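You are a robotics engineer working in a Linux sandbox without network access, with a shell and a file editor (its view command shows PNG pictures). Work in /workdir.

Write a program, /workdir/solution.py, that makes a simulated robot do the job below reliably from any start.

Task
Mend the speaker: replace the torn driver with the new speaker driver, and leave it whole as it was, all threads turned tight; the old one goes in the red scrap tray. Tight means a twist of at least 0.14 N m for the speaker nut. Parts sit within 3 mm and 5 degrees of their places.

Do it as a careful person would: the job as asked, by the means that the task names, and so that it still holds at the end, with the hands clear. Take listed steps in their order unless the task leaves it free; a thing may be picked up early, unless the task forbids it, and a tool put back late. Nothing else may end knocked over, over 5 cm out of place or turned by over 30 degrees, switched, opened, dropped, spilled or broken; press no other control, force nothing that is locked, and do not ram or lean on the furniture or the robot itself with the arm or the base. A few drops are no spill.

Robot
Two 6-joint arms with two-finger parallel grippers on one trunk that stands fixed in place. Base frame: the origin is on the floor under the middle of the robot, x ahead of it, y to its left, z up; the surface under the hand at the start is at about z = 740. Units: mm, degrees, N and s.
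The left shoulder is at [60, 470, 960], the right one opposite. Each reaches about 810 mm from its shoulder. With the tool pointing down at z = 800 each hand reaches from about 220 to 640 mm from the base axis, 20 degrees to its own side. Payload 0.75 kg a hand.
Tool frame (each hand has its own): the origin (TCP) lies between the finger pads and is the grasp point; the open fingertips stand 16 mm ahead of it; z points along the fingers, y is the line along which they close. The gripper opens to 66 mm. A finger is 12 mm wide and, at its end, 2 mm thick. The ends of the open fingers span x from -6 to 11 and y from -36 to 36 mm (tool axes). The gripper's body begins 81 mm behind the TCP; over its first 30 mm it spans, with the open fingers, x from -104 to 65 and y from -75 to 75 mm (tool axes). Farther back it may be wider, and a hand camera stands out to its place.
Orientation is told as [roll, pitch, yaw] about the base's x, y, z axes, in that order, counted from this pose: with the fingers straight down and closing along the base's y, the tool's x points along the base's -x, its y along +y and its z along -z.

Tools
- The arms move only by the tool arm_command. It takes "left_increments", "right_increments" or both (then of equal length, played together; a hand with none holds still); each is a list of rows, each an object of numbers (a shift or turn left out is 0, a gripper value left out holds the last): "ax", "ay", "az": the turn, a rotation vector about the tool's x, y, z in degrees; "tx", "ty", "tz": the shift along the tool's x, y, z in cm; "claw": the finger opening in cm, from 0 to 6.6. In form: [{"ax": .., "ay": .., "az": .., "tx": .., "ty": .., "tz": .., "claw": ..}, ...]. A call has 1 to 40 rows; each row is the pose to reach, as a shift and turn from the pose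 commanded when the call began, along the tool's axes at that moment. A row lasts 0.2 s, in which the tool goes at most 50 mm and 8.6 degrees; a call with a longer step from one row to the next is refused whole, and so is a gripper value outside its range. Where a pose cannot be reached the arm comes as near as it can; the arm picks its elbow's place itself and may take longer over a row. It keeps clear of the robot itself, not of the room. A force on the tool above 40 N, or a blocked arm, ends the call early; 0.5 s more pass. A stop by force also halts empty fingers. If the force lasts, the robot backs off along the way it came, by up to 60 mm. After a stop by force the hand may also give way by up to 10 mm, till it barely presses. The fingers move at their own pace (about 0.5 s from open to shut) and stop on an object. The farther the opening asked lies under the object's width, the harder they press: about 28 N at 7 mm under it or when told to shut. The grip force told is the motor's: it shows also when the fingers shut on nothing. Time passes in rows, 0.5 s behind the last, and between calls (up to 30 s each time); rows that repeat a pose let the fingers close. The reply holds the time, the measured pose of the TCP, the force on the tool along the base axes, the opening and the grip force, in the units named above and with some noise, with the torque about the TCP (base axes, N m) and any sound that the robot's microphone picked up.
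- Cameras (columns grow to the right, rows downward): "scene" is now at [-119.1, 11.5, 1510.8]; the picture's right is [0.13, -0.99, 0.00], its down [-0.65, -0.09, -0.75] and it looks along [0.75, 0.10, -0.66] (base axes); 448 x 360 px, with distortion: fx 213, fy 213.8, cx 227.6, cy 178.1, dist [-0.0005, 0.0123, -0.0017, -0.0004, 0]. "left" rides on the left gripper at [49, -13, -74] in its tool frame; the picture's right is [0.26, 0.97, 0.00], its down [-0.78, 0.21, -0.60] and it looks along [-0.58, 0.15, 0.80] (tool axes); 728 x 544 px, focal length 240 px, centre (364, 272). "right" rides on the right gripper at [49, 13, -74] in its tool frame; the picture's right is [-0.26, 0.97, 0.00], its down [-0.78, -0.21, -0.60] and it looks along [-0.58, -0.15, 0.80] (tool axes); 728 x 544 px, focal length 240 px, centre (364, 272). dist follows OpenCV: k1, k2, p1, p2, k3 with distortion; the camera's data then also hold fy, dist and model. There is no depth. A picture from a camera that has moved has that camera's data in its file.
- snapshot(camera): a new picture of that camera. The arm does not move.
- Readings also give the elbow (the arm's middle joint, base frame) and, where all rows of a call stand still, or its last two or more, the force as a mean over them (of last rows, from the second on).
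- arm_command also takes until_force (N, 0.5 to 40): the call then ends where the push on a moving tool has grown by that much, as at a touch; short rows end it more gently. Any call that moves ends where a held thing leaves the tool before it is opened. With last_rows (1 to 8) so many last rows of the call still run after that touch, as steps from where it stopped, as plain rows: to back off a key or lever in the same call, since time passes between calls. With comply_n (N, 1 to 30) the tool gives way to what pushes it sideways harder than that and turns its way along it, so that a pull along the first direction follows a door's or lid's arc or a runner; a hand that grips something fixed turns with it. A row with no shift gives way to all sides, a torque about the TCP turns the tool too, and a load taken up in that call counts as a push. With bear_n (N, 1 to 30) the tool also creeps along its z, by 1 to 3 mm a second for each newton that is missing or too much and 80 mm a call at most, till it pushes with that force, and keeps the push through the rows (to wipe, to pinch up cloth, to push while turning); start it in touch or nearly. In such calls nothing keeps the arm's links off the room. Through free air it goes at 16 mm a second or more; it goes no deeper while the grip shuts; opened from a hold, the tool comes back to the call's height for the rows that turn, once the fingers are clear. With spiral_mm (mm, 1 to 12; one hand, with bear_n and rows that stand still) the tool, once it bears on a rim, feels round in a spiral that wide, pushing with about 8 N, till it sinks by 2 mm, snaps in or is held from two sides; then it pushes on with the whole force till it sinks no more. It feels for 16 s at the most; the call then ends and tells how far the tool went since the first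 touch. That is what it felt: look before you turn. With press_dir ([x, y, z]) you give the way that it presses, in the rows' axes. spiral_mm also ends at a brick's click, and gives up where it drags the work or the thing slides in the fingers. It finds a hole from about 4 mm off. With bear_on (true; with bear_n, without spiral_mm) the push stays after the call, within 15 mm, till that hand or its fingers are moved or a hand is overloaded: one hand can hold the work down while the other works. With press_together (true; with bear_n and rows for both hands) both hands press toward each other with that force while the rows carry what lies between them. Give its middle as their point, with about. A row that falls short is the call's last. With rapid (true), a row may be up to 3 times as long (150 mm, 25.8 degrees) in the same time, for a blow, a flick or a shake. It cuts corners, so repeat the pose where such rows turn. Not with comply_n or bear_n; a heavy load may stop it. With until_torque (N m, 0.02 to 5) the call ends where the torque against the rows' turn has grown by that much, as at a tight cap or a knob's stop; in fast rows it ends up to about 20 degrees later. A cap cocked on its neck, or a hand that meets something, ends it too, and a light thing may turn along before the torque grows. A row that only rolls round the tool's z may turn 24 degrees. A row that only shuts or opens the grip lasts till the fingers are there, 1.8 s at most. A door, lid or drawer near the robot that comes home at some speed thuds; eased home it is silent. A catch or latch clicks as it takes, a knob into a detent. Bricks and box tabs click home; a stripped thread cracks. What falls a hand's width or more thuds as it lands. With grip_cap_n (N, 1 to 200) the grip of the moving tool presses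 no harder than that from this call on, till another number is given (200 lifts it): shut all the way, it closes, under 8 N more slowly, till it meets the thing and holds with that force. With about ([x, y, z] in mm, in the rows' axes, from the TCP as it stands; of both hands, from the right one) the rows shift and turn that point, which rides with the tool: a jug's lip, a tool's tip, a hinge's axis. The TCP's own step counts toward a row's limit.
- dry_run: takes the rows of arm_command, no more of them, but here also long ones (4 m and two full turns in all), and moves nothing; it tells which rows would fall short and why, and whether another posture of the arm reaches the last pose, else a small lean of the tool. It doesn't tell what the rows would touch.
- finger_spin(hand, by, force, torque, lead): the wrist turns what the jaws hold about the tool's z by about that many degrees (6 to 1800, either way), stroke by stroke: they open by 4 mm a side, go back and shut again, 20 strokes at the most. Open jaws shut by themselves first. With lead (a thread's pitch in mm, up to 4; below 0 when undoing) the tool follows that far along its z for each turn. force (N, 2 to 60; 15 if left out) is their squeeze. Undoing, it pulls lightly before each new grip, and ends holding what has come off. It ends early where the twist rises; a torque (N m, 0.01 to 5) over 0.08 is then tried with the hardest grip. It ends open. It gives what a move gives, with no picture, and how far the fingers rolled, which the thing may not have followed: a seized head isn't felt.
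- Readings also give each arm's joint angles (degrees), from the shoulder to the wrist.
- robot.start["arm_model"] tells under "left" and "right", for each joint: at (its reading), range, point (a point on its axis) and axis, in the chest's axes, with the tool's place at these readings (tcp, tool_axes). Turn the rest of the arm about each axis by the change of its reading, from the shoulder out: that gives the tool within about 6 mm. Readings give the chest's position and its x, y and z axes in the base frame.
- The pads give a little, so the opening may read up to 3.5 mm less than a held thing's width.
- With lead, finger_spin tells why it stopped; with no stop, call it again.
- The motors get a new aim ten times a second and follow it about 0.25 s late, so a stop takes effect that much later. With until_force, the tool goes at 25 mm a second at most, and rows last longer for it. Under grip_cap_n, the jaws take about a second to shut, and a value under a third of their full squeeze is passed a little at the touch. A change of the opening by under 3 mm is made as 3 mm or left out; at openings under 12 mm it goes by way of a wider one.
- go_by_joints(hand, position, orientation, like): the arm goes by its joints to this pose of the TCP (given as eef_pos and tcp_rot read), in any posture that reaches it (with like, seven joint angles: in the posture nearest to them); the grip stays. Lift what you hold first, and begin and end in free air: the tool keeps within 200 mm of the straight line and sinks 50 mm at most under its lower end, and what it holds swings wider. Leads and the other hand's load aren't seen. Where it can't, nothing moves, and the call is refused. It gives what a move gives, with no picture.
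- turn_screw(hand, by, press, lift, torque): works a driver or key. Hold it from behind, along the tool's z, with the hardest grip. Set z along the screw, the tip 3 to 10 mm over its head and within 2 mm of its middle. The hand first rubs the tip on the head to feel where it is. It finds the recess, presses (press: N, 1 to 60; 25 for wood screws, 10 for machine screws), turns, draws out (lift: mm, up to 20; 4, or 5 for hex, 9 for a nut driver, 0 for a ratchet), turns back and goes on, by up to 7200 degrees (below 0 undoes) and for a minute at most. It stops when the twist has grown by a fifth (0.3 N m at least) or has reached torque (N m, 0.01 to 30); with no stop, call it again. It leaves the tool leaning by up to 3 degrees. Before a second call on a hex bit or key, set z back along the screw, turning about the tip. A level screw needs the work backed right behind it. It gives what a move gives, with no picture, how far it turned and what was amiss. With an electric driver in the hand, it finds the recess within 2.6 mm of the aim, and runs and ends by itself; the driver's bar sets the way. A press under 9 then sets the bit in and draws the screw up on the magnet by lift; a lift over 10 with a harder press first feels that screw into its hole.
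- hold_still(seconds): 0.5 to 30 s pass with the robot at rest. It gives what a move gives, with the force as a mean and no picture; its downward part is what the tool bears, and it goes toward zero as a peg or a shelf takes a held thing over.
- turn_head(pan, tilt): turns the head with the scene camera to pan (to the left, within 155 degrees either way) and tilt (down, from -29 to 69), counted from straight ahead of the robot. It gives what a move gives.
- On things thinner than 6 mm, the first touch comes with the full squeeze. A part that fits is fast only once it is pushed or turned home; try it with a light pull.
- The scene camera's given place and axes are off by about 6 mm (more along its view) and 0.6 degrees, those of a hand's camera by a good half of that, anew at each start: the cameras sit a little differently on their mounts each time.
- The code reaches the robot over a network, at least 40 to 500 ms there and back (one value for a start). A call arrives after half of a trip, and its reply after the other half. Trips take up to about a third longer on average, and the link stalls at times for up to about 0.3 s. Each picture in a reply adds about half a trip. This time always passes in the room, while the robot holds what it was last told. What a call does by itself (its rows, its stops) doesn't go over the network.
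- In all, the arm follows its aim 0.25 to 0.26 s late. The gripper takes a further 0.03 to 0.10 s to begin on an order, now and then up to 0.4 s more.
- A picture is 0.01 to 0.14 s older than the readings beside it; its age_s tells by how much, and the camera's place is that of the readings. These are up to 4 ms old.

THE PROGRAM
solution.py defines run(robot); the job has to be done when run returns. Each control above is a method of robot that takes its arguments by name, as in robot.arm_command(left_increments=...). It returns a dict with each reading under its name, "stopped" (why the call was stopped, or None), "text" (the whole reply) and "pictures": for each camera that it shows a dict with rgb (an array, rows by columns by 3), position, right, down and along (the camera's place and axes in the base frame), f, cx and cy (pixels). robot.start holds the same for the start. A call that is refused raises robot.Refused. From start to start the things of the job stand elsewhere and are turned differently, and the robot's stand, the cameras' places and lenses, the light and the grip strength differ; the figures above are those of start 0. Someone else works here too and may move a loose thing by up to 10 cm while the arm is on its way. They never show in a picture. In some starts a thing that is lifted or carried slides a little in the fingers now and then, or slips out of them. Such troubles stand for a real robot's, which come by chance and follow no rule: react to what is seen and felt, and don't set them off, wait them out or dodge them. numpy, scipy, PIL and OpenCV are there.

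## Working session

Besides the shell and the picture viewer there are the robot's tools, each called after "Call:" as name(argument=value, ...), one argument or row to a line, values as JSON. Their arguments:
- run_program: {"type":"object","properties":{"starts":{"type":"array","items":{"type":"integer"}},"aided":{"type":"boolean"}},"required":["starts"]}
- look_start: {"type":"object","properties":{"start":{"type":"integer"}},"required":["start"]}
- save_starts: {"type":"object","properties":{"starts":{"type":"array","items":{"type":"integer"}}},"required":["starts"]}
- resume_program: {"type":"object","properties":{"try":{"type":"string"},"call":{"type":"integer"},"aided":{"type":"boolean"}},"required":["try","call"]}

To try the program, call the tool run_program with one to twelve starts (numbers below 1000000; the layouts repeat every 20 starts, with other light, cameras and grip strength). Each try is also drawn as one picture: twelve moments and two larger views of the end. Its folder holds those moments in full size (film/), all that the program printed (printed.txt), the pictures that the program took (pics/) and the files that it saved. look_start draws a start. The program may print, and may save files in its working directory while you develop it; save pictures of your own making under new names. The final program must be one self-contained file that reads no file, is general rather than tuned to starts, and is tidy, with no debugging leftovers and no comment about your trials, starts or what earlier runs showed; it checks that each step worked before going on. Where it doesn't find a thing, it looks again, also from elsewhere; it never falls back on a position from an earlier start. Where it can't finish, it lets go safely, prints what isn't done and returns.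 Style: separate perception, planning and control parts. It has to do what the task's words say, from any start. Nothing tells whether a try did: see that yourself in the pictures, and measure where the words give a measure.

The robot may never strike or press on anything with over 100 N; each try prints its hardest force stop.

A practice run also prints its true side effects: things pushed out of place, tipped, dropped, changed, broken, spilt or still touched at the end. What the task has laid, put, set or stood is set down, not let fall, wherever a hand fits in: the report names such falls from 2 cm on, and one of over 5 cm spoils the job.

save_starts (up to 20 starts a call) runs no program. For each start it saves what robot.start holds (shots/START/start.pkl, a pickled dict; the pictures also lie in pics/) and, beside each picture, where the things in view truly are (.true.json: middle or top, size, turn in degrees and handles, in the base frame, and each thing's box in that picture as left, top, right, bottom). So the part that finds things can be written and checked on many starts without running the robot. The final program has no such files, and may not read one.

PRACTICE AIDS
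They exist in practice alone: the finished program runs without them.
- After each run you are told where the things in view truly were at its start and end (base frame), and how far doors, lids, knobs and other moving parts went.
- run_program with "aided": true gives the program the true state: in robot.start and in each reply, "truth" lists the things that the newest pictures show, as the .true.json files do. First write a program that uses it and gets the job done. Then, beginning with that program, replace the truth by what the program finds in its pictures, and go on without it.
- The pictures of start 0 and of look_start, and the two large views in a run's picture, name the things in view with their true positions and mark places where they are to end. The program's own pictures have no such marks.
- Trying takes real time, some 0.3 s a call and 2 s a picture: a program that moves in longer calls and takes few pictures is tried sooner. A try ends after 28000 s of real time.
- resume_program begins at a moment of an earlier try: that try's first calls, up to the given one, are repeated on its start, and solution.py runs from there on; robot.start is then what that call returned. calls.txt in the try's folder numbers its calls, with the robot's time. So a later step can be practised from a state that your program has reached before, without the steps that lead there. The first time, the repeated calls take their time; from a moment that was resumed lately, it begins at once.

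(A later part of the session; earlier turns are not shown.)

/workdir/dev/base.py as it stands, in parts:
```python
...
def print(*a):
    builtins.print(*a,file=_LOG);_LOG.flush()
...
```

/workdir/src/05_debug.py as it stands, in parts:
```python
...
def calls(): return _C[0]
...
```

```bash
cd /workdir; sed -n 2135,2743p solution.py
```

```text
class Repair(Mechanic):
    """Each step brings the speaker one stage on, checks that, and may be called again after a trouble."""

    def __init__(self, robot):
        super().__init__(robot)
        self.home = self.work = None
        self.on_bench = False       # is the speaker to stay at the work place?
        self.leads = {}             # how far each kind of spin has to aim off
        self.drags = []             # the twists read while the nuts turned freely
        self.peaks = {nut: [] for nut in self.kit.nuts}     # the greatest twist of each go at tightening a nut

    def take_stock(self):
        kit = self.kit
        wanted = ((kit.speaker, BOARD), (kit.spare, BOARD), (kit.tray, TABLE))
        for hand in self.hands:
            self.park(hand)
        view = self.sight.overview()
        for thing, level in wanted:
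            self.sight.spot(view, thing, level)
        for thing, level in wanted[:2]:
            self.locate(thing, level)
        self.bench = Bench(view, kit)
        self.work = self.bench.work_place()

    def bring_spare(self, blocked=()):
        """Moves the new driver if it lies on these footprints or, if there is room for it nearer, too far off."""
        spare = self.kit.spare
        if spare.pose is None or touches(spare, blocked) or not can_take(self.kit, self.left, spare, spare.pose):
            plan = plan_handing(self.bench, self.hands, spare, self.left, (spare.pose or self.work).p[:2], blocked)
            if plan:
                self.shift(plan[0], spare, plan[1])
        if spare.pose is None or touches(spare, blocked):
            raise Trouble("the new driver is in the way")

    def carry_speaker(self, target):
        speaker = self.kit.speaker
        able = (hand for hand in self.hands if hand.held is speaker
                or hand.partner.held is not speaker and can_put(self.kit, hand, speaker, target))
        hand = next(able, None)
        if hand is None:
            raise Trouble("the speaker is out of reach")
        self.shift(hand, speaker, target)
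        hand.move(hand.within_reach(hand.pose.raised(50)))
        self.check(hand, speaker)

    def bring_speaker(self):
        speaker = self.kit.speaker
        if speaker.pose:
            self.survey.face(speaker, self.work.yaw)
            self.home = self.home or speaker.pose
            self.bring_spare(work_footprints(self.kit, self.work))
        self.carry_speaker(self.work)
        self.on_bench = True

    def speaker_astray(self):
        pose = self.kit.speaker.pose
        return pose is None or (np.abs(self.work.step_to(pose)) > STRAY).any() or not self.bench.bears(pose)

    def keep_speaker(self):
        """Brings the speaker back to the work place if it has strayed from there."""
        speaker = self.kit.speaker
        if self.work and speaker.pose is None and not any(hand.held is speaker for hand in self.hands):
            self.locate(speaker)
        if self.on_bench and self.speaker_astray():
            if speaker.pose:
                self.lay_down(work_footprints(self.kit, self.work))
            self.work = self.bench.work_place(self.kit.footprints(speaker))
            self.carry_speaker(self.work)

    def make_way(self, thing):
        """Moves what stands next to a thing that the fingers cannot get round, and finds the thing again.

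        If the speaker has to give way, the thing is then taken off the work place, for the speaker to come back.
        """
        kit, speaker = self.kit, self.kit.speaker
        other, room = neighbour(kit, thing), berth(thing, kit.where(thing))
        if other is speaker:
            self.carry_speaker(plan_giving_way(self.bench, self.left, room))
        elif other:
            self.hand_on(other, self.left, other.pose.p[:2], room)
        if thing.perch or thing.fallen:
            self.search(thing, kit.where(thing))
        else:
            self.locate(thing, thing.pose.p[2])
        if self.on_bench and self.speaker_astray() and not thing.seated:
            self.hand_on(thing, self.left, kit.where(thing).p[:2], berth(speaker, self.work, 25))

    def return_speaker(self):
        self.on_bench = False
        self.carry_speaker(self.home)

    def set_aside(self, part, offset):
        """Puts a part that has come off on a free place, near one given in the speaker's frame."""
        if part.perch or any(hand.held is part for hand in self.hands):
            self.hand_on(part, self.left, self.kit.speaker.pose.apply([*offset, 0])[:2])

    def remove_grille(self):
        if self.kit.grille.seated:
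            self.pull_grille()
        self.set_aside(self.kit.grille, (0, -110))

    def pull_grille(self):
        """The right hand holds the speaker down by its end, while the left pulls harder and harder."""
        kit, left, right = self.kit, self.left, self.right
        holding, pulling = tool_pose((-48, 0, 29), 0, 55), grip_pose(kit.grille, 0, -22)
        before = holding @ Pose((0, 0, -80))
        if not self.glance(right, kit.speaker):
            raise Strayed(kit.speaker)
        self.hover(left, kit.grille, pulling)
        self.cross(right, kit.speaker.pose @ tool_pose((-165, 0, 135), 0, 45), OPEN)
        self.check(right, kit.speaker)
        right.move(kit.speaker.pose @ before)
        self.survey.distrust(right)
        self.check(right, kit.speaker)
        right.settle(kit.speaker.pose @ before)
        try:
            right.reach(kit.speaker.pose @ holding, pace=10.0)
            right.grip(0)
            right.bear(-8.0)
            if abs(right.opening - kit.speaker.width) > 4:
                raise Trouble("the fingers did not get the speaker")
            self.survey.loosen(kit.speaker, 4.0)
            self.aim(left, kit.grille, pulling)
            self.close_on(left, kit.grille, pulling)
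            start = left.pose
            for pull in np.arange(5.0, 34.0, 2.0):
                if -right.lift < min(pull + 2, 24) and right.force[2] < 28:
                    right.bear(max(right.lift - 6, -25))
                left.bear(pull, 2)
                if not self.link.latched or left.pose.p[2] > start.p[2] + 9:
                    break
            else:
                self.let_go(left, kit.grille)
                raise Trouble("the grille did not come off")
            kit.set_seated(kit.grille, False)
            self.link.latched = False
            left.lift = kit.grille.weight
            left.glide(start.raised(52), 8.0)
            self.sight.inspect(left, self.sight.view(left))
        finally:
            right.bear(0.0)
            right.grip(OPEN)
            right.reach(kit.speaker.pose @ before, kit.speaker.pose @ before.shifted((-40, 0, 40)), pace=15.0)
            self.survey.loosen(kit.speaker, 3.0)
        self.park(right)

    def nut_grip(self, nut):
        """The tool's pose round a nut on its stud, with the fingertips clear of the plate."""
        return (self.kit.where(nut) @ grip_pose(nut)).raised(max(1.5 - nut.proud, 0.0))

    def nut_centre(self, nut):
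        """Where the pads belong on the nut that is between them."""
        return np.r_[self.left.pads[:2], self.nut_grip(nut).p[2]]

    def overshoot(self, nut):
        """How far the pads stand above their place on the nut."""
        return self.left.pads[2] - self.nut_centre(nut)[2]

    def check_pinch(self, nut, highest=5.0):
        if not (-3 < self.left.opening - nut.width < 3 and -5 < self.overshoot(nut) < highest):
            self.leave_nut(nut)
            self.confirm(nut)
            raise Trouble("the fingers did not hold the nut")

    def whirl(self, kind, centre, angle, **options):
        """Spins the tool round a point, aiming off by what spins of this kind have missed it by."""
        hand, lead = self.left, self.leads.get(kind, np.zeros(3))
        free = hand.spin(centre + lead, angle, **options)
        if free:
            self.leads[kind] = np.clip(lead + 0.6 * (centre - hand.pads) * [1, 1, hand.opening > 30], -7, 7)
        return free

    def regrip(self, nut, angle):
        """Takes a new grip on a nut, with the last joint at this angle.

        A grip across the last one brings the nut to the middle of the pads.
        """
        hand, centre = self.left, self.nut_centre(nut)
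        hand.lift = 0.0
        rising = hand.led([hand.over(centre + UP * HOP * share, hand.q[5]) for share in (0.5, 1.0)])
        hand.send([hand.over(centre, hand.q[5])] * 2 + rising, nut.width + 22)
        for hop in (HOP, 0.0, 0.0):
            self.whirl((nut, "open", round((angle - hand.q[5]) / 200)), centre, angle, hop=hop)
            if (np.abs(hand.pose.local(centre) - [PAD, 0, 0]) < [1.8, 4.0, 2.5]).all():
                break
        hand.grip(0)
        self.check_pinch(nut)

    def turn_nut(self, nut, by, pace=None, rest=0, **options):
        """Turns the gripped nut out (or in) by this many degrees, briskly or at a pace; False if it grew stiff."""
        hand, start, centre = self.left, self.left.q[5], self.nut_centre(nut)
        hand.lift = -3.0 if pace else -2.0 * (by < 0)
        free = (hand.roll(centre, start + by, pace, rest, **options) if pace else
                self.whirl((nut, "shut", round(by / 200)), centre, start + by, **options))
        nut.proud = float(np.clip(nut.proud + PITCH * (hand.q[5] - start) / 360, 0.0, THREAD))
        return free

    def screw(self, nut, by, pace=None, **options):
        """The same, making sure that the fingers still hold the nut."""
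        free = self.turn_nut(nut, by, pace, **options)
        self.check_pinch(nut, 20.0 if by > 0 else 5.0)      # a nut that comes free rises with the hand
        return free

    def pinch_nut(self, nut):
        """Lowers the fingers round a nut on its stud and grips it twice, crosswise."""
        hand = self.left
        self.hover(hand, nut, grip_pose(nut))
        hand.glide(self.nut_grip(nut), 4.0, 8)
        hand.grip(0)
        self.check_pinch(nut)
        self.regrip(nut, hand.q[5] - np.copysign(90, hand.q[5]))

    def follow_nut(self, nut):
        """The speaker has gone along with the gripped nut, and may have turned round it."""
        speaker, centre = self.kit.speaker, self.nut_centre(nut)
        shift = (centre - self.kit.where(nut).p) * [1, 1, 0]
        speaker.pose = speaker.pose.shifted(shift)
        self.survey.swing(speaker, centre, 8.0)
        self.survey.loosen(speaker, max(2.0, 0.6 * np.linalg.norm(shift)))

    def leave_nut(self, nut):
        self.follow_nut(nut)
        self.let_go(self.left, nut)
        if not self.glance(self.left, self.kit.speaker, 110.0):
            raise Strayed(self.kit.speaker)

    def comes_up(self):
        """Tries with a light pull whether the gripped nut is free; if not, the hand eases off again."""
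        hand, start = self.left, self.left.pose
        for lift in (4.0, 6.5):
            hand.glide(start, lift=lift)
            rise, pull = hand.pose.p[2] - start.p[2], -hand.force[2]
            if rise > max(2.2, 1.7 * pull - 1.2):
                return True
            if pull > 2.6:
                break
        hand.glide(start, calming=6, lift=0.0)
        return False

    def take_nut(self, nut):
        self.follow_nut(nut)
        self.left.held, self.left.hold = nut, grip_pose(nut).inverse()
        self.take_up(self.left, 22.0)

    def crack_nut(self, nut):
        """Grips a nut and turns it out a little, slowly."""
        self.pinch_nut(nut)
        self.screw(nut, np.clip(STROKE[1] - self.left.q[5], 30, 90), 6.0)

    def loosen_nut(self, nut):
        """Half way out, a nut keeps the plate from tipping off its stud while the other nut is undone."""
        self.crack_nut(nut)
        for _ in range(int(np.ceil((THREAD / 2 - nut.proud) / PITCH * 360 / (STROKE[1] - STROKE[0])))):
            self.regrip(nut, STROKE[0])
            self.screw(nut, STROKE[1] - STROKE[0])
        self.leave_nut(nut)

    def undo_nut(self, nut):
        """A nut that has left its thread may bind on the stud, so the turning ends soon after that."""
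        stroke = STROKE[1] - STROKE[0]
        self.crack_nut(nut)
        for _ in range(16):
            remaining = (THREAD + 0.25 - nut.proud) * 360 / PITCH
            self.regrip(nut, STROKE[0])
            if remaining > stroke:
                self.screw(nut, stroke)
                if self.overshoot(nut) > 4 and self.comes_up():
                    return self.take_nut(nut)
                continue
            for by in (remaining, stroke - remaining):
                self.screw(nut, by, until_torque=SNUG + 0.03)
                if self.comes_up():
                    return self.take_nut(nut)
        self.leave_nut(nut)
        raise Trouble("a nut did not come free")

    def remove_nut(self, nut):
        if nut.seated:
            self.undo_nut(nut)
            self.check(self.left, self.kit.speaker)
        self.set_aside(nut, (nut.seat.p[0], 88))

    def remove_plate(self):
        plate = self.kit.plate
        if plate.seated:
            self.pick(Carry(self.left, plate, grip_pose(plate), None))
        self.set_aside(plate, (200, -60))

    def find_torn(self):
        kit, hand = self.kit, self.left
        for x, rise in ((-20, 130), (0, 110), (-40, 150), (20, 120)):
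            self.travel(hand, kit.speaker.pose @ tool_pose((x, 0, rise)), OPEN)
            view = self.sight.view(hand)
            well = self.sight.observe(hand, view, kit.speaker) and self.sight.torn_well(hand, view)
            if well:
                return kit.set_well(well)
        raise Trouble("the torn driver was not found")

    def scrap_torn(self):
        kit, hand = self.kit, self.right
        if not hand.held:
            self.locate(kit.tray, TABLE)
        self.fetch(hand, kit.torn, kit.tray.pose.raised(TRAY_FLOOR))
        self.survey.loosen(kit.tray, 2.0)
        self.travel(hand, kit.tray.pose.raised(TRAY_FLOOR + 90) @ hand.hold.inverse())
        self.check(hand, kit.tray)
        self.put(hand, kit.tray.pose.raised(TRAY_FLOOR))
        hand.move(hand.within_reach(hand.pose.raised(45)), opening=OPEN)
        self.check(hand, kit.torn)
        if np.linalg.norm((kit.torn.pose.p - kit.tray.pose.p)[:2]) > 25:
            raise Trouble("the torn driver does not lie in the tray")

    def align(self, part, rise):
        """Looks at the speaker and the held part together; returns the tool's pose with the part seated."""
        kit, hand = self.kit, self.left

        def goal():
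            return kit.speaker.pose @ part.seat.raised(part.proud) @ hand.hold.inverse()

        self.survey.loosen(kit.speaker, 1.0)
        side = np.copysign(1, kit.speaker.pose.local(hand.pose.p)[1])
        flank = kit.speaker.half[1] + part.half[1]
        asides = (0, 0) if part.round else side * (flank + np.array((23, 5) if side > 0 else (48, 20)))
        for second, aside in enumerate(asides):
            spot = hand.within_reach(goal().raised(rise).shifted(kit.speaker.pose.R[:, 1] * aside))
            if np.linalg.norm(spot.p - hand.pose.p) < 45 and hand.pose.p[2] > spot.p[2] - 6:
                hand.move(spot)
            else:
                self.travel(hand, spot)
            if second or part.round:
                hand.glide(spot, 8.0)
            view = self.sight.view(hand)
            if self.sight.inspect(hand, view) and hand.overlap < 3.5 and not part.round:
                self.lay_down()
                raise Trouble(f"the {part.name} has slid to the fingertips")
            if not self.sight.observe(hand, view, kit.speaker) and not second:
                raise Strayed(kit.speaker)
        return goal()

    def lean_on(self, part, goal, ledge, nudge):
        """Brings the held part to just over a ledge, nudged aside, and lets it bear down there."""
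        self.left.lift = part.weight
        push = FEELING * max(1.0, 1.3 / self.left.softness)
        self.left.glide(goal.shifted(self.kit.speaker.pose.R @ [*nudge, ledge + 1]), 2.5, 6, part.weight - push)

    def feel_in(self, part, goal, ledge):
        """Presses the held part on a ledge over its seat, here and round about, till it sinks past it."""
        for nudge in NUDGES:
            self.lean_on(part, goal, ledge, 2.0 * nudge)
            if self.left.pose.p[2] < goal.p[2] + ledge - min(3.0, 0.55 * ledge):
                return True
        return False

    def bed(self, part, goal):
        """Takes the held part the rest of its way; the grille is pressed, here and round about, till it snaps in."""
        if part is not self.kit.grille:
            self.left.glide(goal, 2.5, 6)
            return True
        for nudge in NUDGES:
            self.lean_on(part, goal, DECK - SEAM, 3.0 * nudge)
            if self.press_home(self.left):
                return True
        return False

    def insert(self, part, ledges):
        """Lowers the held part onto its seat; ledges are the heights over it at which it may catch."""
        hand = self.left
        clear = max(ledges[0], STUD_TOP - part.seat.p[2] - part.proud) + 8
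        for _ in range(3):
            goal = self.align(part, clear)
            if not part.round:
                hand.move(hand.pose.raised(12), goal.raised(clear + 12), goal.raised(clear), pace=20.0)
            hand.settle(goal.raised(ledges[0] + 6))
            if all(self.feel_in(part, goal, ledge) for ledge in ledges) and self.bed(part, goal):
                return
            hand.lift = part.weight
            hand.glide(goal.raised(clear), 4.0, 8)
        self.lay_down()
        part.fallen = True
        raise Trouble(f"the {part.name} did not go onto its seat")

    def fit(self, part, ledges):
        """Takes a part from the board and lowers it into its place in the speaker."""
        self.fetch(self.left, part, self.kit.speaker.pose @ part.seat.raised(part.proud), True)
        self.insert(part, ledges)

    def leave(self, part):
        self.kit.set_seated(part, True)
        self.survey.loosen(self.kit.speaker, 1.5)
        self.let_go(self.left, part)

    def confirm(self, part):
        """Looks whether a part sits in its place in the speaker."""
        kit, hand, seat = self.kit, self.left, self.kit.where(part)
        for rise, back in ((30, 0), (55, -25))[::-1 if part in kit.nuts else 1]:
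            self.travel(hand, seat @ grip_pose(part).shifted((back, 0, rise)), OPEN)
            view = self.sight.view(hand)
            pose = self.sight.observe(hand, view, kit.speaker) and self.sight.lodged(hand, view, part, kit.speaker)
            if pose:
                kit.lodge(part, kit.speaker, pose)
                break
        else:
            self.search(part, seat)
        if not part.seated:
            raise Trouble(f"the {part.name} does not sit in its place")

    def fit_spare(self):
        spare = self.kit.spare
        if not spare.seated:
            self.fit(spare, (DECK - DRIVER_SEAT, 6))
            self.leave(spare)
        self.confirm(spare)

    def fit_plate(self):
        plate = self.kit.plate
        if not plate.seated:
            self.fit(plate, (STUD_TOP - PLATE_SEAT, 6))
            self.leave(plate)
        self.confirm(plate)

    def start_nut(self, nut):
        """Sets a nut on its stud and turns it in till it holds."""
        hand = self.left
        nut.proud = THREAD
        self.fit(nut, (STUD_TOP - NUT_SEAT - THREAD,))
        start = hand.q[5]
        hand.lift = -2.0
        hand.spin(hand.pads, STROKE[0])
        if self.comes_up():
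            raise Trouble("a nut did not catch its thread")
        self.kit.set_seated(nut, True)
        nut.proud -= PITCH * (start - STROKE[0]) / 360
        hand.held = None

    def run_down(self, nut, short=SHORT):
        """Turns a nut in briskly, till it stands this far short of the plate."""
        self.pinch_nut(nut) if nut.seated else self.start_nut(nut)
        for _ in range(14):
            if nut.proud < short + 0.05:
                break
            self.regrip(nut, STROKE[1])
            if self.screw(nut, max(STROKE[0] - STROKE[1], (short - nut.proud) * 360 / PITCH), until_torque=SNUG + 0.03):
                self.drags.append(self.left.twist)
            elif nut.proud < SHORT + 1:
                break

    def place_nut(self, nut, short):
        """The plate would tip under one nut alone, so both are put on before either meets it."""
        self.run_down(nut, short)
        self.leave_nut(nut)

    def wring(self, nut):
        """Turns the gripped nut on in small steps, reading the twist after each; returns the greatest.

        The pads roll round a nut that stands fast; the opening narrows as they come to their edge.
        """
        hand, narrowest = self.left, self.left.opening - 0.9
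        drag, twists, peak, stiff = np.clip(np.median(self.drags or [0.08]), 0.04, 0.14), [], 0.0, 0
        while peak < AMPLE and stiff < 11 and hand.q[5] > STROKE[0] - 20 and hand.opening > narrowest:
            self.turn_nut(nut, -5.0, 3.0, 4)
            twists.append(hand.twist - drag)
            peak = max(peak, sum(twists[-3:]) / 3)
            stiff += peak > SNUG
            if len(twists) > 7 and peak < SNUG / 2:
                break
        return peak

    def is_tight(self, nut):
        """The twist reads roughly and the fingers slip at times, so it takes several stiff goes to be sure."""
        peaks = np.array(self.peaks[nut] + [0.0])
        return peaks.max() >= TIGHT and np.clip(peaks - 0.11, 0.0, 0.1).sum() >= 0.17

    def tighten_nut(self, nut):
        if not self.is_tight(nut):
            self.run_down(nut)
            for _ in range(10):
                self.regrip(nut, STROKE[1])
                stiff = not self.screw(nut, -190, 6.0, until_torque=SNUG)
                centre = self.left.pads
                if stiff:
                    self.peaks[nut].append(self.wring(nut))
                self.follow_nut(nut)
                if self.is_tight(nut) or self.speaker_astray():
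                    break
                if np.linalg.norm((self.left.pads - centre)[:2]) > 4:
                    self.leave_nut(nut)
                    self.pinch_nut(nut)
            if max(self.peaks[nut] + [0.0]) < SNUG and self.comes_up():
                self.take_nut(nut)
            else:
                self.leave_nut(nut)
        if not self.is_tight(nut):
            raise Trouble("a nut did not grow tight")
        print(f"A nut is turned tight with {max(self.peaks[nut]):.2f} N m.")

    def press_home(self, hand):
        """Pushes harder and harder; tells whether the grille has snapped in."""
        start = hand.pose
        for push in np.arange(6.0, 36.0, 2.0):
            if self.link.latched or hand.force[2] > 34.5 or hand.pose.p[2] < start.p[2] - 9:
                break
            hand.bear(-push, 2)
        hand.bear(0.0)
        return self.link.latched

    def latch_grille(self):
        """If the grille sits loose on the speaker, presses on it with the fingertips."""
        if self.link.latched:
            return
        speaker = self.kit.speaker
        carry = next(filter(None, (plan_carry(self.kit, hand, speaker, speaker.pose) for hand in self.hands)), None)
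        if carry is None:
            raise Trouble("the speaker is out of reach")
        hand = carry.hand
        self.hover(hand, speaker, carry.grip)
        hand.grip(20.0)
        top = (speaker.pose @ carry.grip).raised(speaker.height - speaker.tip_z)
        hand.glide(top, 2.5, 6, -FEELING)
        self.press_home(hand)
        hand.reach(hand.within_reach(top.raised(25)))
        if not self.link.latched:
            raise Trouble("the grille did not snap in")

    def fit_grille(self):
        grille = self.kit.grille
        if grille.seated and not self.link.latched:
            self.pick(Carry(self.left, grille, grip_pose(grille), None))
        if not grille.seated:
            self.fit(grille, (STUD_TOP - SEAM, NUT_SEAT - SEAM, PLATE_SEAT - SEAM))
            self.leave(grille)
        self.confirm(grille)

    def stand_back(self):
        for hand in self.hands:
            self.park(hand)

    def recover(self, trouble):
        """Makes the hands and the notes on the things fit for another go at a step."""
        self.free_hands()
        if isinstance(trouble, (Slipped, Lost)) and trouble.place:
            self.search(trouble.thing, trouble.place)
        elif isinstance(trouble, Strayed):
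            self.locate(trouble.thing, trouble.thing.pose.p[2])
        elif isinstance(trouble, Hemmed) and (trouble.thing.pose or trouble.thing.perch):
            self.make_way(trouble.thing)

    def give_up(self):
        """Sets down what the hands hold and draws them back, as far as that can be done."""
        for action in (self.free_hands, self.lay_down, self.stand_back):
            try:
                action()
            except Exception as trouble:
                print(f"While letting go, {trouble}.")


def steps(repair):
    first, second = repair.kit.nuts
    return [("finding the speaker and the new driver", repair.take_stock),
            ("bringing the speaker within reach of both hands", repair.bring_speaker),
            ("taking the grille off", repair.remove_grille),
            ("bringing the new driver within reach", repair.bring_spare),
            ("loosening the first nut", lambda: repair.loosen_nut(first)),
            ("taking the second nut off", lambda: repair.remove_nut(second)),
            ("taking the first nut off", lambda: repair.remove_nut(first)),
            ("taking the clamp plate off", repair.remove_plate),
            ("finding the torn driver", repair.find_torn),
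            ("putting the torn driver in the scrap tray", repair.scrap_torn),
            ("fitting the new driver", repair.fit_spare),
            ("fitting the clamp plate", repair.fit_plate),
            ("starting the first nut", lambda: repair.place_nut(first, THREAD - 1.5)),
            ("screwing the second nut on", lambda: repair.place_nut(second, SHORT)),
            ("screwing the first nut tight", lambda: repair.tighten_nut(first)),
            ("screwing the second nut tight", lambda: repair.tighten_nut(second)),
            ("pressing the grille on", repair.fit_grille),
            ("putting the speaker back", repair.return_speaker),
            ("making sure that the grille is latched", repair.latch_grille),
            ("drawing the hands back", repair.stand_back)]


def attempt(repair, name, step, tries=12):
    """Does a step, again after each trouble; tells whether it worked."""
    trouble = None
    while tries > 0:
        try:
            if trouble:
                repair.recover(trouble)
            repair.keep_speaker()
            step()
            return True
        except Exception as caught:     # whatever went wrong, the hands must still let go safely
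            trouble, tries = caught, tries - (4 if isinstance(caught, Lost) else 1)
            print(f"While {name}, {trouble}.")
    return False


def run(robot):
    repair = Repair(robot)
    todo, undone = steps(repair), []
    for index, (name, step) in enumerate(todo):
        if not attempt(repair, name, step):
            repair.give_up()
            undone.append(name)
            if step != repair.scrap_torn or repair.kit.torn.seated:     # the rest needs only the empty well
                undone += [later for later, _ in todo[index + 1:]]
                break
    if undone:
        print(f"Not done: {'; '.join(undone)}.")
    else:
        print("The speaker is mended and the torn driver lies in the scrap tray.")
```

```bash
cd /workdir; sed -n 1528,1815p solution.py
```

```text
JOINT_STIFFNESS = np.radians([60, 200, 180, 70, 55, 20])       # N m a degree
MOMENT = 4300.0                                                # the most that an arm lifts, in N mm about its shoulder
QUIVER_PHASES = np.radians([0, 90, 90, 180, 270, 45])


def eased(count):
    """Shares of a way that start and end gently."""
    shares = np.arange(1, count + 1) / count
    return 0.5 * shares + 0.5 * shares ** 2 * (3 - 2 * shares)


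class Link:
    """The robot's controls; notes from the sounds in their replies whether the grille is latched."""

    def __init__(self, robot):
        self.robot, self.start, self.latched = robot, robot.start, True

    def call(self, control, **arguments):
        try:
            reply = getattr(self.robot, control)(**arguments)
        except self.robot.Refused as refusal:
            raise Trouble(f"a call was refused ({refusal})") from refusal
        for sound in re.findall(r"\b(snap|pop)\b", reply["text"]):
            self.latched = sound == "snap"
        return reply


class Hand:
    """Moves one arm. Poses given to it are true ones: it allows for the joints' misreading,
    for their friction and for their giving way under a load."""

    def __init__(self, link, side):
        self.link, self.side = link, side
        self.chain = Chain(link.start, side)
        self.q = np.array(link.start[side + "_joint angles"], float)[Chain.JOINTS]
        self.offset = np.zeros(6)   # true joint angles less the read ones
        self.lag = np.zeros(6)      # commanded joint angles less the read ones
        self.lift = 0.0             # upward force that the hand is to exert
        self.friction = 1.0         # how much more than usual the joints stick in this posture
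        self.held = None            # the thing in the fingers
        self.hold = None            # and its pose in the tool's frame
        self.partner = None         # the other hand
        self.absorb(link.start)
        self.from_camera = told_pose(link.start["pictures"][side]).inverse() @ self.pose

    def take_angles(self, tool, rough):
        """The tool's pose is told more finely than the joint angles, so these are worked out from it."""
        exact = self.chain.solve(tool, rough)
        q = rough if exact is None or np.abs(exact - rough).max() > 1.5 else exact
        self.lag, self.q = self.lag - (q - self.q), q

    def absorb_picture(self, picture):
        self.take_angles(told_pose(picture) @ self.from_camera, self.q)

    def absorb(self, reply):
        """Takes over the readings of a reply."""
        side = self.side
        axes = Rotation.from_euler("xyz", reply[side + "_tcp_rot"], degrees=True).as_matrix()
        self.take_angles(Pose(reply[side + "_eef_pos"], axes @ TOOL_DOWN),
                         np.array(reply[side + "_joint angles"], float)[Chain.JOINTS])
        self.opening = float(reply[side + "_grip_width"])
        self.force = np.array(reply[side + "_force"], float)
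        self.torque = np.array(reply[side + "_ft_torque"], float)
        self.stopped, self.text = reply["stopped"], reply["text"]
        if "commanded pose" in self.text:
            self.lag = np.zeros(6)

    @property
    def pose(self):
        return self.chain.pose(self.q + self.offset)

    @property
    def pads(self):
        """The point between the middles of the pads."""
        return self.pose.apply([PAD, 0, 0])

    @property
    def twist(self):
        """The torque that the last joint exerts clockwise, seen from above, with its friction."""
        return float(-self.torque @ self.chain.pose(self.q).R[:, 2])

    @property
    def overlap(self):
        """How far the fingertips reach down past the top of the held thing."""
        return self.held.height - self.hold.local([PAD, 0, FINGERTIP])[2]

    @property
    def leeway(self):
        """The room to leave under the hand: a light thing may slide down to the fingertips."""
        return max(14.0, self.overlap if self.held and self.held.weight < LIGHT else 0.0)

    @property
    def softness(self):
        """How far the hand gives way up or down to one newton."""
        return self.chain.forward(self.q)[1][2] @ self.give(self.q)

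    def hang(self, pose):
        """How far the hand in this pose, with what it holds, reaches down from the TCP."""
        points = self.hold.apply(np.vstack([self.held.outline.points, np.zeros(3)])) if self.held else np.zeros((1, 3))
        return max(FINGERTIP, -(points @ pose.R[2]).min())

    def give(self, q):
        """The lag with which the joints exert one newton upward."""
        return np.degrees(self.chain.forward(q)[1][2]) / 1000 / JOINT_STIFFNESS

    def sag(self, q):
        return self.lift * self.give(q)

    def rows(self, commands, opening=None):
        """Rows for arm_command that lead through these commanded joint angles."""
        start = self.chain.pose(self.q + self.lag).inverse()
        rows = []
        for q in commands:
            step = start @ self.chain.pose(q)
            row = dict(zip(("tx", "ty", "tz", "ax", "ay", "az"),
                           map(float, np.r_[step.p / 10, turn_vector(step.R)])))
            if opening is not None:
                row["claw"] = float(np.clip(opening, 0, OPEN)) / 10
            rows.append(row)
        return rows

    def spaced(self, commands, scale):
        """Splits steps that are too long for one row; rapid rows may be longer by a scale."""
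        result, last = [], self.q + self.lag
        for q in commands:
            step = self.chain.pose(last).step_to(self.chain.pose(q))
            count = int(max(np.linalg.norm(step[:3]) / 44, np.linalg.norm(step[3:]) / 7.8,
                            np.abs(q - last).max() / 12) / scale) + 1
            result += [last + (q - last) * k / count for k in range(1, count + 1)]
            last = q
        return result

    def send(self, commands, opening=None, **options):
        """Plays commanded joint angles; False if the robot stopped before their end."""
        commands = self.spaced(commands, 3.0 if "rapid" in options else 1.0)
        for first in range(0, len(commands), 40):
            part = commands[first:first + 40]
            reply = self.link.call("arm_command", **{self.side + "_increments": self.rows(part, opening)}, **options)
            self.lag = part[-1] - self.q
            self.absorb(reply)
            self.partner.absorb(reply)
            if self.held and ("left the tool" in self.text or self.opening < self.held.width - 7):
                thing, self.held, self.lift = self.held, None, 0.0
                raise Slipped(thing, self.pose @ self.hold)
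            if "out of reach" in self.text:
                short, self.lag = np.abs(self.lag).max(), self.sag(self.q)
                if short > 6:
                    raise Trouble(f"the {self.side} arm could not go its way")
            if self.stopped:
                break
        return not self.stopped

    def within_reach(self, pose):
        """This pose, drawn towards the shoulder as far as the arm's length and strength need it."""
        wrist = self.chain.wrist(pose)
        too_far = np.linalg.norm(wrist[:2]) - np.sqrt(max(STRETCH ** 2 - wrist[2] ** 2, 0.0))
        if self.held:
            too_far = max(too_far, np.linalg.norm((pose.p - self.chain.shoulder)[:2]) - MOMENT / self.held.weight)
        return pose.shifted(-unit(wrist * [1, 1, 0]) * max(too_far, 0.0))

    def path(self, goals, pace):
        """Read joint angles, about pace mm apart, along the straight ways from pose to pose."""
        start, q, path = self.pose, self.q + self.offset, []
        for goal in goals:
            near = np.abs(start.step_to(goal)[3:]).max() < 15 and np.linalg.norm(goal.p - start.p) < 100
            end = self.chain.solve(goal, q) if near else self.chain.posture(goal)
            if self.chain.slack(end) < 0:
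                raise Trouble(f"the {self.side} hand cannot reach {goal.p.round()}")
            count = int(np.ceil(1.3 * max(np.linalg.norm(goal.p - start.p) / pace, np.abs(end - q).max() / 7, 0.5)))
            for share in eased(count):
                seed = q + (end - q) * share
                straight = self.chain.solve(Pose(start.p + (goal.p - start.p) * share, self.chain.pose(seed).R), seed)
                usable = self.chain.slack(straight) > 0 and np.abs(straight - seed).max() < 40
                path.append((straight if usable else seed) - self.offset)
            start, q = goal, end
        return path

    def led(self, path):
        """Commands that make the joints follow a path: each leads by its friction's play."""
        commands, last, lead = [], self.q, np.clip(self.lag - self.sag(self.q), -JOINT_PLAY, JOINT_PLAY)
        for q in path:
            moving = np.abs(q - last) > 0.03
            lead, last = np.where(moving, np.sign(q - last) * JOINT_PLAY, lead), np.where(moving, q, last)
            commands.append(q + self.sag(q) + lead)
        return commands

    def reach(self, *goals, pace=30.0, opening=None):
        """Goes straight from pose to pose; the hand may touch something on the way."""
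        if not self.send(self.led(self.path(goals, pace)), opening):
            raise Trouble(f"the {self.side} hand was stopped")

    def move(self, *goals, pace=30.0, opening=None):
        """The same through free air, where the joints cannot lag by much."""
        self.reach(*goals, pace=pace, opening=opening)
        sag = self.sag(self.q)
        self.lag = sag + np.clip(self.lag - sag, -2.2 * JOINT_PLAY, 2.2 * JOINT_PLAY)
        self.friction = 1.0

    def quivering(self, steps):
        """Commands for steps of joint angles, upward force and strength of quiver.

        Quivering frees the joints of their friction: they come to rest at their command, and yield to what guides them.
        """
        return [q + force * self.give(q) + strength * self.friction * JOINT_PLAY * np.sin(np.pi / 3 * k + QUIVER_PHASES)
                for k, (q, force, strength) in enumerate(steps)]

    def glide(self, goal, pace=1.6, calming=16, lift=None):
        """Goes to a pose quivering, changes there to exerting this upward force, and calms down."""
        steps = [(q, self.lift, 1.7) for q in self.path([goal], pace)]
        end = steps[-1][0]
        if lift is not None:
            steps += [(end, force, 1.7) for force in np.linspace(self.lift, lift, 9)]
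            self.lift = lift
        steps += [(end, self.lift, strength) for strength in (*np.linspace(1.7, 0.65, calming), 0, 0)]
        if not self.send(self.quivering(steps)):
            raise Trouble(f"the {self.side} hand was stopped")

    def learn_rest(self, kept):
        """At rest in free air, puts most of the lag that is left down to where the command truly stands."""
        sag = self.sag(self.q)
        self.lag = sag + kept * (self.lag - sag)

    def settle(self, goal, tolerance=1.0, pace=8.0):
        """Comes to rest at a pose, quivering harder as long as it falls short."""
        for attempt, kept in enumerate((0.2, 0.5, 0.5, 0.6)):
            self.friction = max(self.friction, 1 + 0.2 * (attempt - 1))
            self.glide(goal, pace)
            error = self.pose.step_to(goal)
            if error[2] < -9:
                raise Trouble(f"the {self.side} hand has come down on something")
            self.learn_rest(kept)
            if np.linalg.norm(error[:2]) < tolerance + 0.7 * attempt and abs(error[2]) < 1.8 + 0.2 * attempt:
                break

    def bear(self, lift, rows=3):
        """Changes the upward force that the hand exerts where it is."""
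        before = self.sag(self.q)
        self.lift = lift
        change = self.sag(self.q) - before
        if not self.send([self.q + self.lag + change * (k + 1) / rows for k in range(rows)]):
            self.lift = self.partner.lift = 0.0
            raise Trouble(f"the {self.side} hand was stopped")

    def over(self, centre, angle):
        """Read joint angles with the tool upright, its pads round a point and its last joint at this angle."""
        q = np.r_[self.q[:5], angle] + self.offset
        axes = self.chain.pose(q).R
        axes = turn(np.degrees(np.cross(axes[:, 2], -UP))) @ axes
        return self.chain.solve(Pose(centre - PAD * axes[:, 0], axes), q) - self.offset

    def arc(self, centre, angle, pace):
        """The way, in steps of about pace degrees, on which the tool turns round a point to this angle."""
        angles = np.linspace(self.q[5], angle, int(abs(angle - self.q[5]) / pace) + 2)
        return [self.over(centre, step) for step in angles[1:]]

    def spin(self, centre, angle, hop=None, **options):
        """Turns the tool briskly round a point and calms down; False if it was stopped.

        With a hop, the tool turns that much higher up and comes down only then.
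        """
        path = self.arc(centre + UP * (hop or 0), angle, 21.0)
        calming = len(path)
        if hop is not None:
            path += [self.over(centre + UP * hop * max(share, 0), angle) for share in np.linspace(0.75, -2, 12)]
            calming = 12
        strengths = [*[1.7] * (len(path) - calming), *np.linspace(1.7, 0.65, calming), 0, 0, 0]
        steps = zip(path + path[-1:] * 3, [self.lift] * len(strengths), np.outer(strengths, [1, 1, 1, 1, 1, 0]))
        return self.send(self.quivering(steps), rapid=True, **options)

    def roll(self, centre, angle, pace, rest=0, **options):
        """Turns the tool steadily round a point and rests for some rows; False if it was stopped."""
        path = self.arc(centre, angle, pace)
        return self.send([q + self.sag(q) for q in path + path[-1:] * rest], **options)

    def grip(self, opening):
        self.send([self.q + self.lag] * 2, opening)


# =============================================================================
# Control: finding, taking and setting down
# =============================================================================

PARKING = {"left": tool_pose((340, 470, 1000)), "right": tool_pose((340, -470, 1000))}
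HEAD_TURNS = [(8, 41), (-12, 46), (28, 46), (8, 58)]
TOUR = {"left": [(x, y) for x in (300, 440, 560) for y in (420, 150)],
        "right": [(x, y) for x in (300, 440, 560) for y in (-340, -110)]}
```

```bash
cd /workdir; head -5 runs/049_start212/calls.txt; tail -3 runs/049_start212/calls.txt; cat runs/049_start212/printed.txt; ls runs/049_start212/pics | tail -60 | tr '\n' ' '; sed -n 1,40p dev/mont.py; sed -n 1,60p dev/wr.py
```

```text
1 1.9 s arm_command
2 6.9 s arm_command
3 7.1 s snapshot
4 19.4 s arm_command
5 19.7 s snapshot
1274 3133.2 s arm_command
1275 3133.4 s snapshot
1276 3138.1 s arm_command
While screwing the first nut tight, a nut did not grow tight.
While screwing the first nut tight, the fingers did not hold the nut.
While screwing the first nut tight, a nut did not grow tight.
A nut is turned tight with 0.18 N m.
A nut is turned tight with 0.21 N m.
The speaker is mended and the torn driver lies in the scrap tray.
599_left.json 599_left.png 601_left.json 601_left.png 603_left.json 603_left.png 656_left.json 656_left.png 658_left.json 658_left.png 660_left.json 660_left.png 690_left.json 690_left.png 692_left.json 692_left.png 694_left.json 694_left.png 703_left.json 703_left.png 706_left.json 706_left.png 712_left.json 712_left.png 714_left.json 714_left.png 716_left.json 716_left.png 756_left.json 756_left.png 758_left.json 758_left.png 760_left.json 760_left.png 820_left.json 820_left.png 822_left.json 822_left.png 824_left.json 824_left.png 826_left.json 826_left.png 879_left.json 879_left.png 882_left.json 882_left.png 884_left.json 884_left.png 915_left.json 915_left.png 917_left.json 917_left.png 919_left.json 919_left.png 953_left.json 953_left.png 955_left.json 955_left.png 957_left.json 957_left.png import sys,glob,cv2,numpy as np,re
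run,cols,scale=sys.argv[1],int(sys.argv[2]),float(sys.argv[3])
d=glob.glob(f'/workdir/runs/{run}*')[0];T={int(l.split()[0]):l.split()[1] for l in open(d+'/calls.txt')}
fs=[]
for r in sys.argv[4:]:
    a,b=map(int,(r+'-'+r).split('-')[:2])
    fs+=[f for f in sorted(glob.glob(d+'/pics/*.png')) if a<=int(f.split('/')[-1].split('_')[0])<=b]
ims=[]
for f in fs:
    im=cv2.resize(cv2.imread(f),(int(728*scale),int(544*scale)),interpolation=cv2.INTER_AREA);n=f.split('/')[-1][:-4]
    cv2.putText(im,n+' '+T.get(int(n.split('_')[0]),''),(4,14),0,0.5,(0,255,255),1);ims.append(im)
while len(ims)%cols: ims.append(ims[0]*0)
cv2.imwrite('/workdir/pics/a.png',np.vstack([np.hstack(ims[i:i+cols]) for i in range(0,len(ims),cols)]));print(len(fs))
import re,glob,sys,numpy as np
for d in sorted(sum((glob.glob(f'/workdir/runs/{p}*') for p in sys.argv[1:]),[])):
    step=None;seq=[];ref={};g=0
    for l in open(d+'/log.txt'):
        m=re.match(r'==== STEP (\d+)',l)
        if m: step=int(m.group(1));seq=[]
        if step not in(12,13): continue
        if l.startswith('  l #'):
            p=np.array(re.search(r'p=\[([^\]]*)\]',l).group(1).split(),float)
            N=[tuple(map(float,x)) for x in re.findall(r'<nut ([-\d.]+) ([-\d.]+) ([-\d.]+) y([-\d.]+)',l)];b=re.search(r'<body \S+ \S+ \S+ y([-\d.]+)',l)
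            N=[n for n in N if np.hypot(n[0]-p[0],n[1]-p[1])<25]
            if N and b:
                a=N[0][3]-float(b.group(1));q=float(re.search(r'q6=([-\d]+)',l).group(1))
                if "{'until_torque': 0.09}" in l: seq=[(a,q)];g=re.search(r' g=([\d.]+)',l).group(1)
                elif ' n=6 ' in l: seq.append((a,q))
        if l.startswith('WRING') and seq:
            tw=np.array(re.search(r'\[([^\]]*)\]',l).group(1).split(),float);r=ref.setdefault(step,seq[0][0])
            w=lambda a:int(round(-((a-r+180)%360-180)))
            print(d[-8:],step,g,l.split()[1],l.split()[-1],w(seq[0][0]),' '.join(f"{w(a)}:{int(round(t*100))}" for (a,q),t in zip(seq[1:],tw)))
```

```bash
cd /workdir; ls runs/049_start212/pics | grep png | sort -n | awk -F_ '$1>590{printf "%s ",$1}'; echo; cat > dev/mont2.py <<'E'
import sys,glob,cv2,numpy as np
run,cols,scale,out=sys.argv[1],int(sys.argv[2]),float(sys.argv[3]),sys.argv[4]
d=glob.glob(f'/workdir/runs/{run}*')[0];T={int(l.split()[0]):l.split()[1] for l in open(d+'/calls.txt')}
num=lambda f:int(f.split('/')[-1].split('_')[0])
fs=[]
for r in sys.argv[5:]:
    a,b=map(int,(r+'-'+r).split('-')[:2])
    fs+=[f for f in sorted(glob.glob(d+'/pics/*.png'),key=num) if a<=num(f)<=b]
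ims=[]
for f in fs:
    im=cv2.resize(cv2.imread(f),(int(728*scale),int(544*scale)),interpolation=cv2.INTER_AREA);n=f.split('/')[-1][:-4]
    cv2.putText(im,n+' '+T.get(int(n.split('_')[0]),''),(4,14),0,0.5,(0,255,255),1);ims.append(im)
while len(ims)%cols: ims.append(ims[0]*0)
cv2.imwrite('/workdir/pics/'+out+'.png',np.vstack([np.hstack(ims[i:i+cols]) for i in range(0,len(ims),cols)]));print(len(fs))
E
python3 dev/mont2.py 049_start212 6 0.4 m212 590-1300
```

```text
599 601 603 656 658 660 690 692 694 703 706 712 714 716 756 758 760 820 822 824 826 879 882 884 915 917 919 953 955 957 1014 1016 1018 1046 1048 1050 1058 1061 1067 1069 1071 1129 1131 1133 1184 1186 1188 1262 1264 1266 1292 1294 1296 1302 1305 1308 1330 1332 1334 1339 1342 1348 
53
```

View /workdir/pics/m212.png

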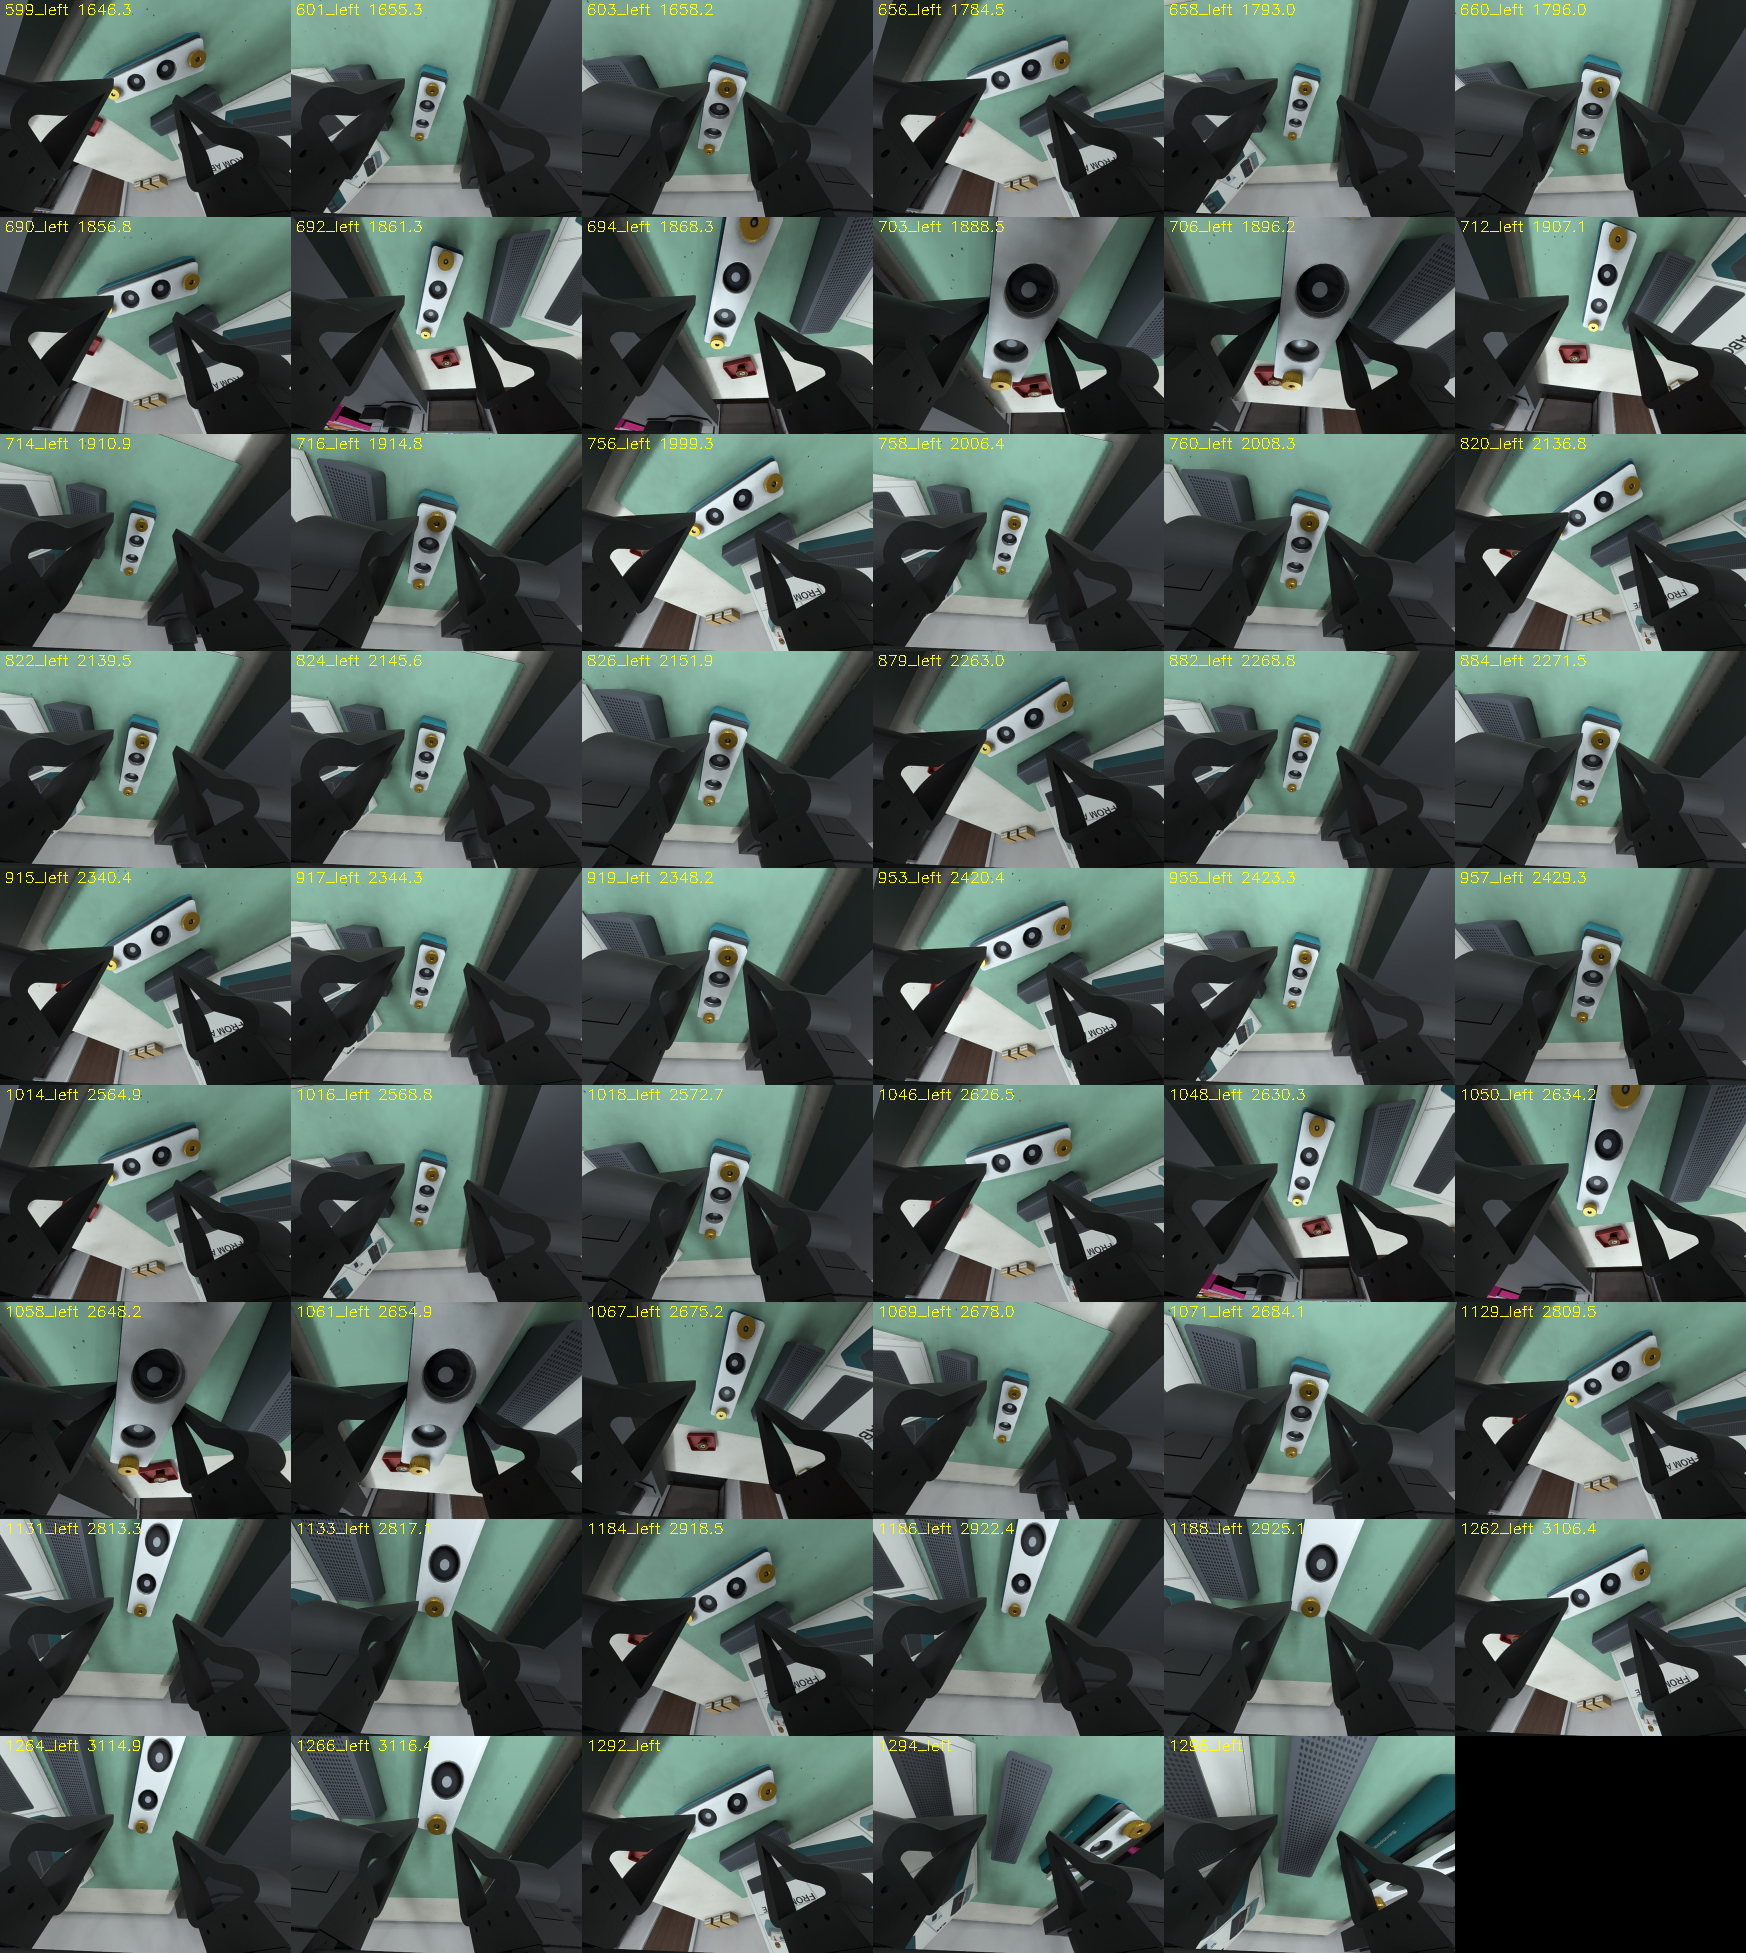

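```bash
cd /workdir; grep -n "TIGHT\b\|AMPLE\|SNUG =\|SNUG,\|STRAY\b\|SHORT\b.*=\|^PITCH\|^STROKE\|^THREAD" solution.py | head -20; ls runs | awk -F_ '{print $1}' | uniq -c | tail -25 | tr '\n' ';'; grep -l "^WRING" runs/*/log.txt | awk -F/ '{print $2}' | tr '\n' ' '
```

```text
353:THREAD, PITCH = 5.0, 0.8  # how far a nut rises till it is free, and with each turn
2126:STROKE = (-135.0, 135.0)        # the last joint's angles between which a nut is turned; rising undoes it
2127:SNUG, TIGHT, AMPLE = 0.09, 0.15, 0.22   # twists, in N m, at which a nut has met the plate, is tight and is amply so
2128:SHORT = 0.5                     # how far over the plate brisk turning ends
2131:STRAY = [40, 55, 9, 9, 9, 18]   # how far the speaker may shift and turn from the work place
2191:        return pose is None or (np.abs(self.work.step_to(pose)) > STRAY).any() or not self.bench.bears(pose)
2593:        while peak < AMPLE and stiff < 11 and hand.q[5] > STROKE[0] - 20 and hand.opening > narrowest:
2605:        return peaks.max() >= TIGHT and np.clip(peaks - 0.11, 0.0, 0.1).sum() >= 0.17
      3 025;      1 026;      1 027;      2 028;      1 029;      2 030;      4 031;      4 032;     12 033;     12 034;      1 035;     12 036;      1 037;     12 038;     12 039;      1 040;      1 041;      1 042;      1 043;      1 044;     12 045;      1 046;      1 047;      6 048;      6 049;030_start24 031_start27 031_start37 031_start39 032_start41 032_start42 032_start47 033_start29 033_start48 033_start60 033_start69 033_start71 033_start74 033_start75 033_start76 033_start78 034_start60 034_start63 034_start66 034_start69 034_start70 034_start81 034_start82 034_start84 034_start87 034_start92 036_start105 036_start107 036_start108 036_start110 036_start111 036_start113 036_start114 036_start116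 036_start117 036_start118 036_start119 038_start120 038_start121 038_start123 038_start124 038_start126 038_start129 038_start131 038_start132 038_start135 038_start138 038_start139 039_start140 039_start142 039_start143 039_start145 039_start147 039_start150 039_start153 039_start154 039_start156 039_start157 039_start159 
```

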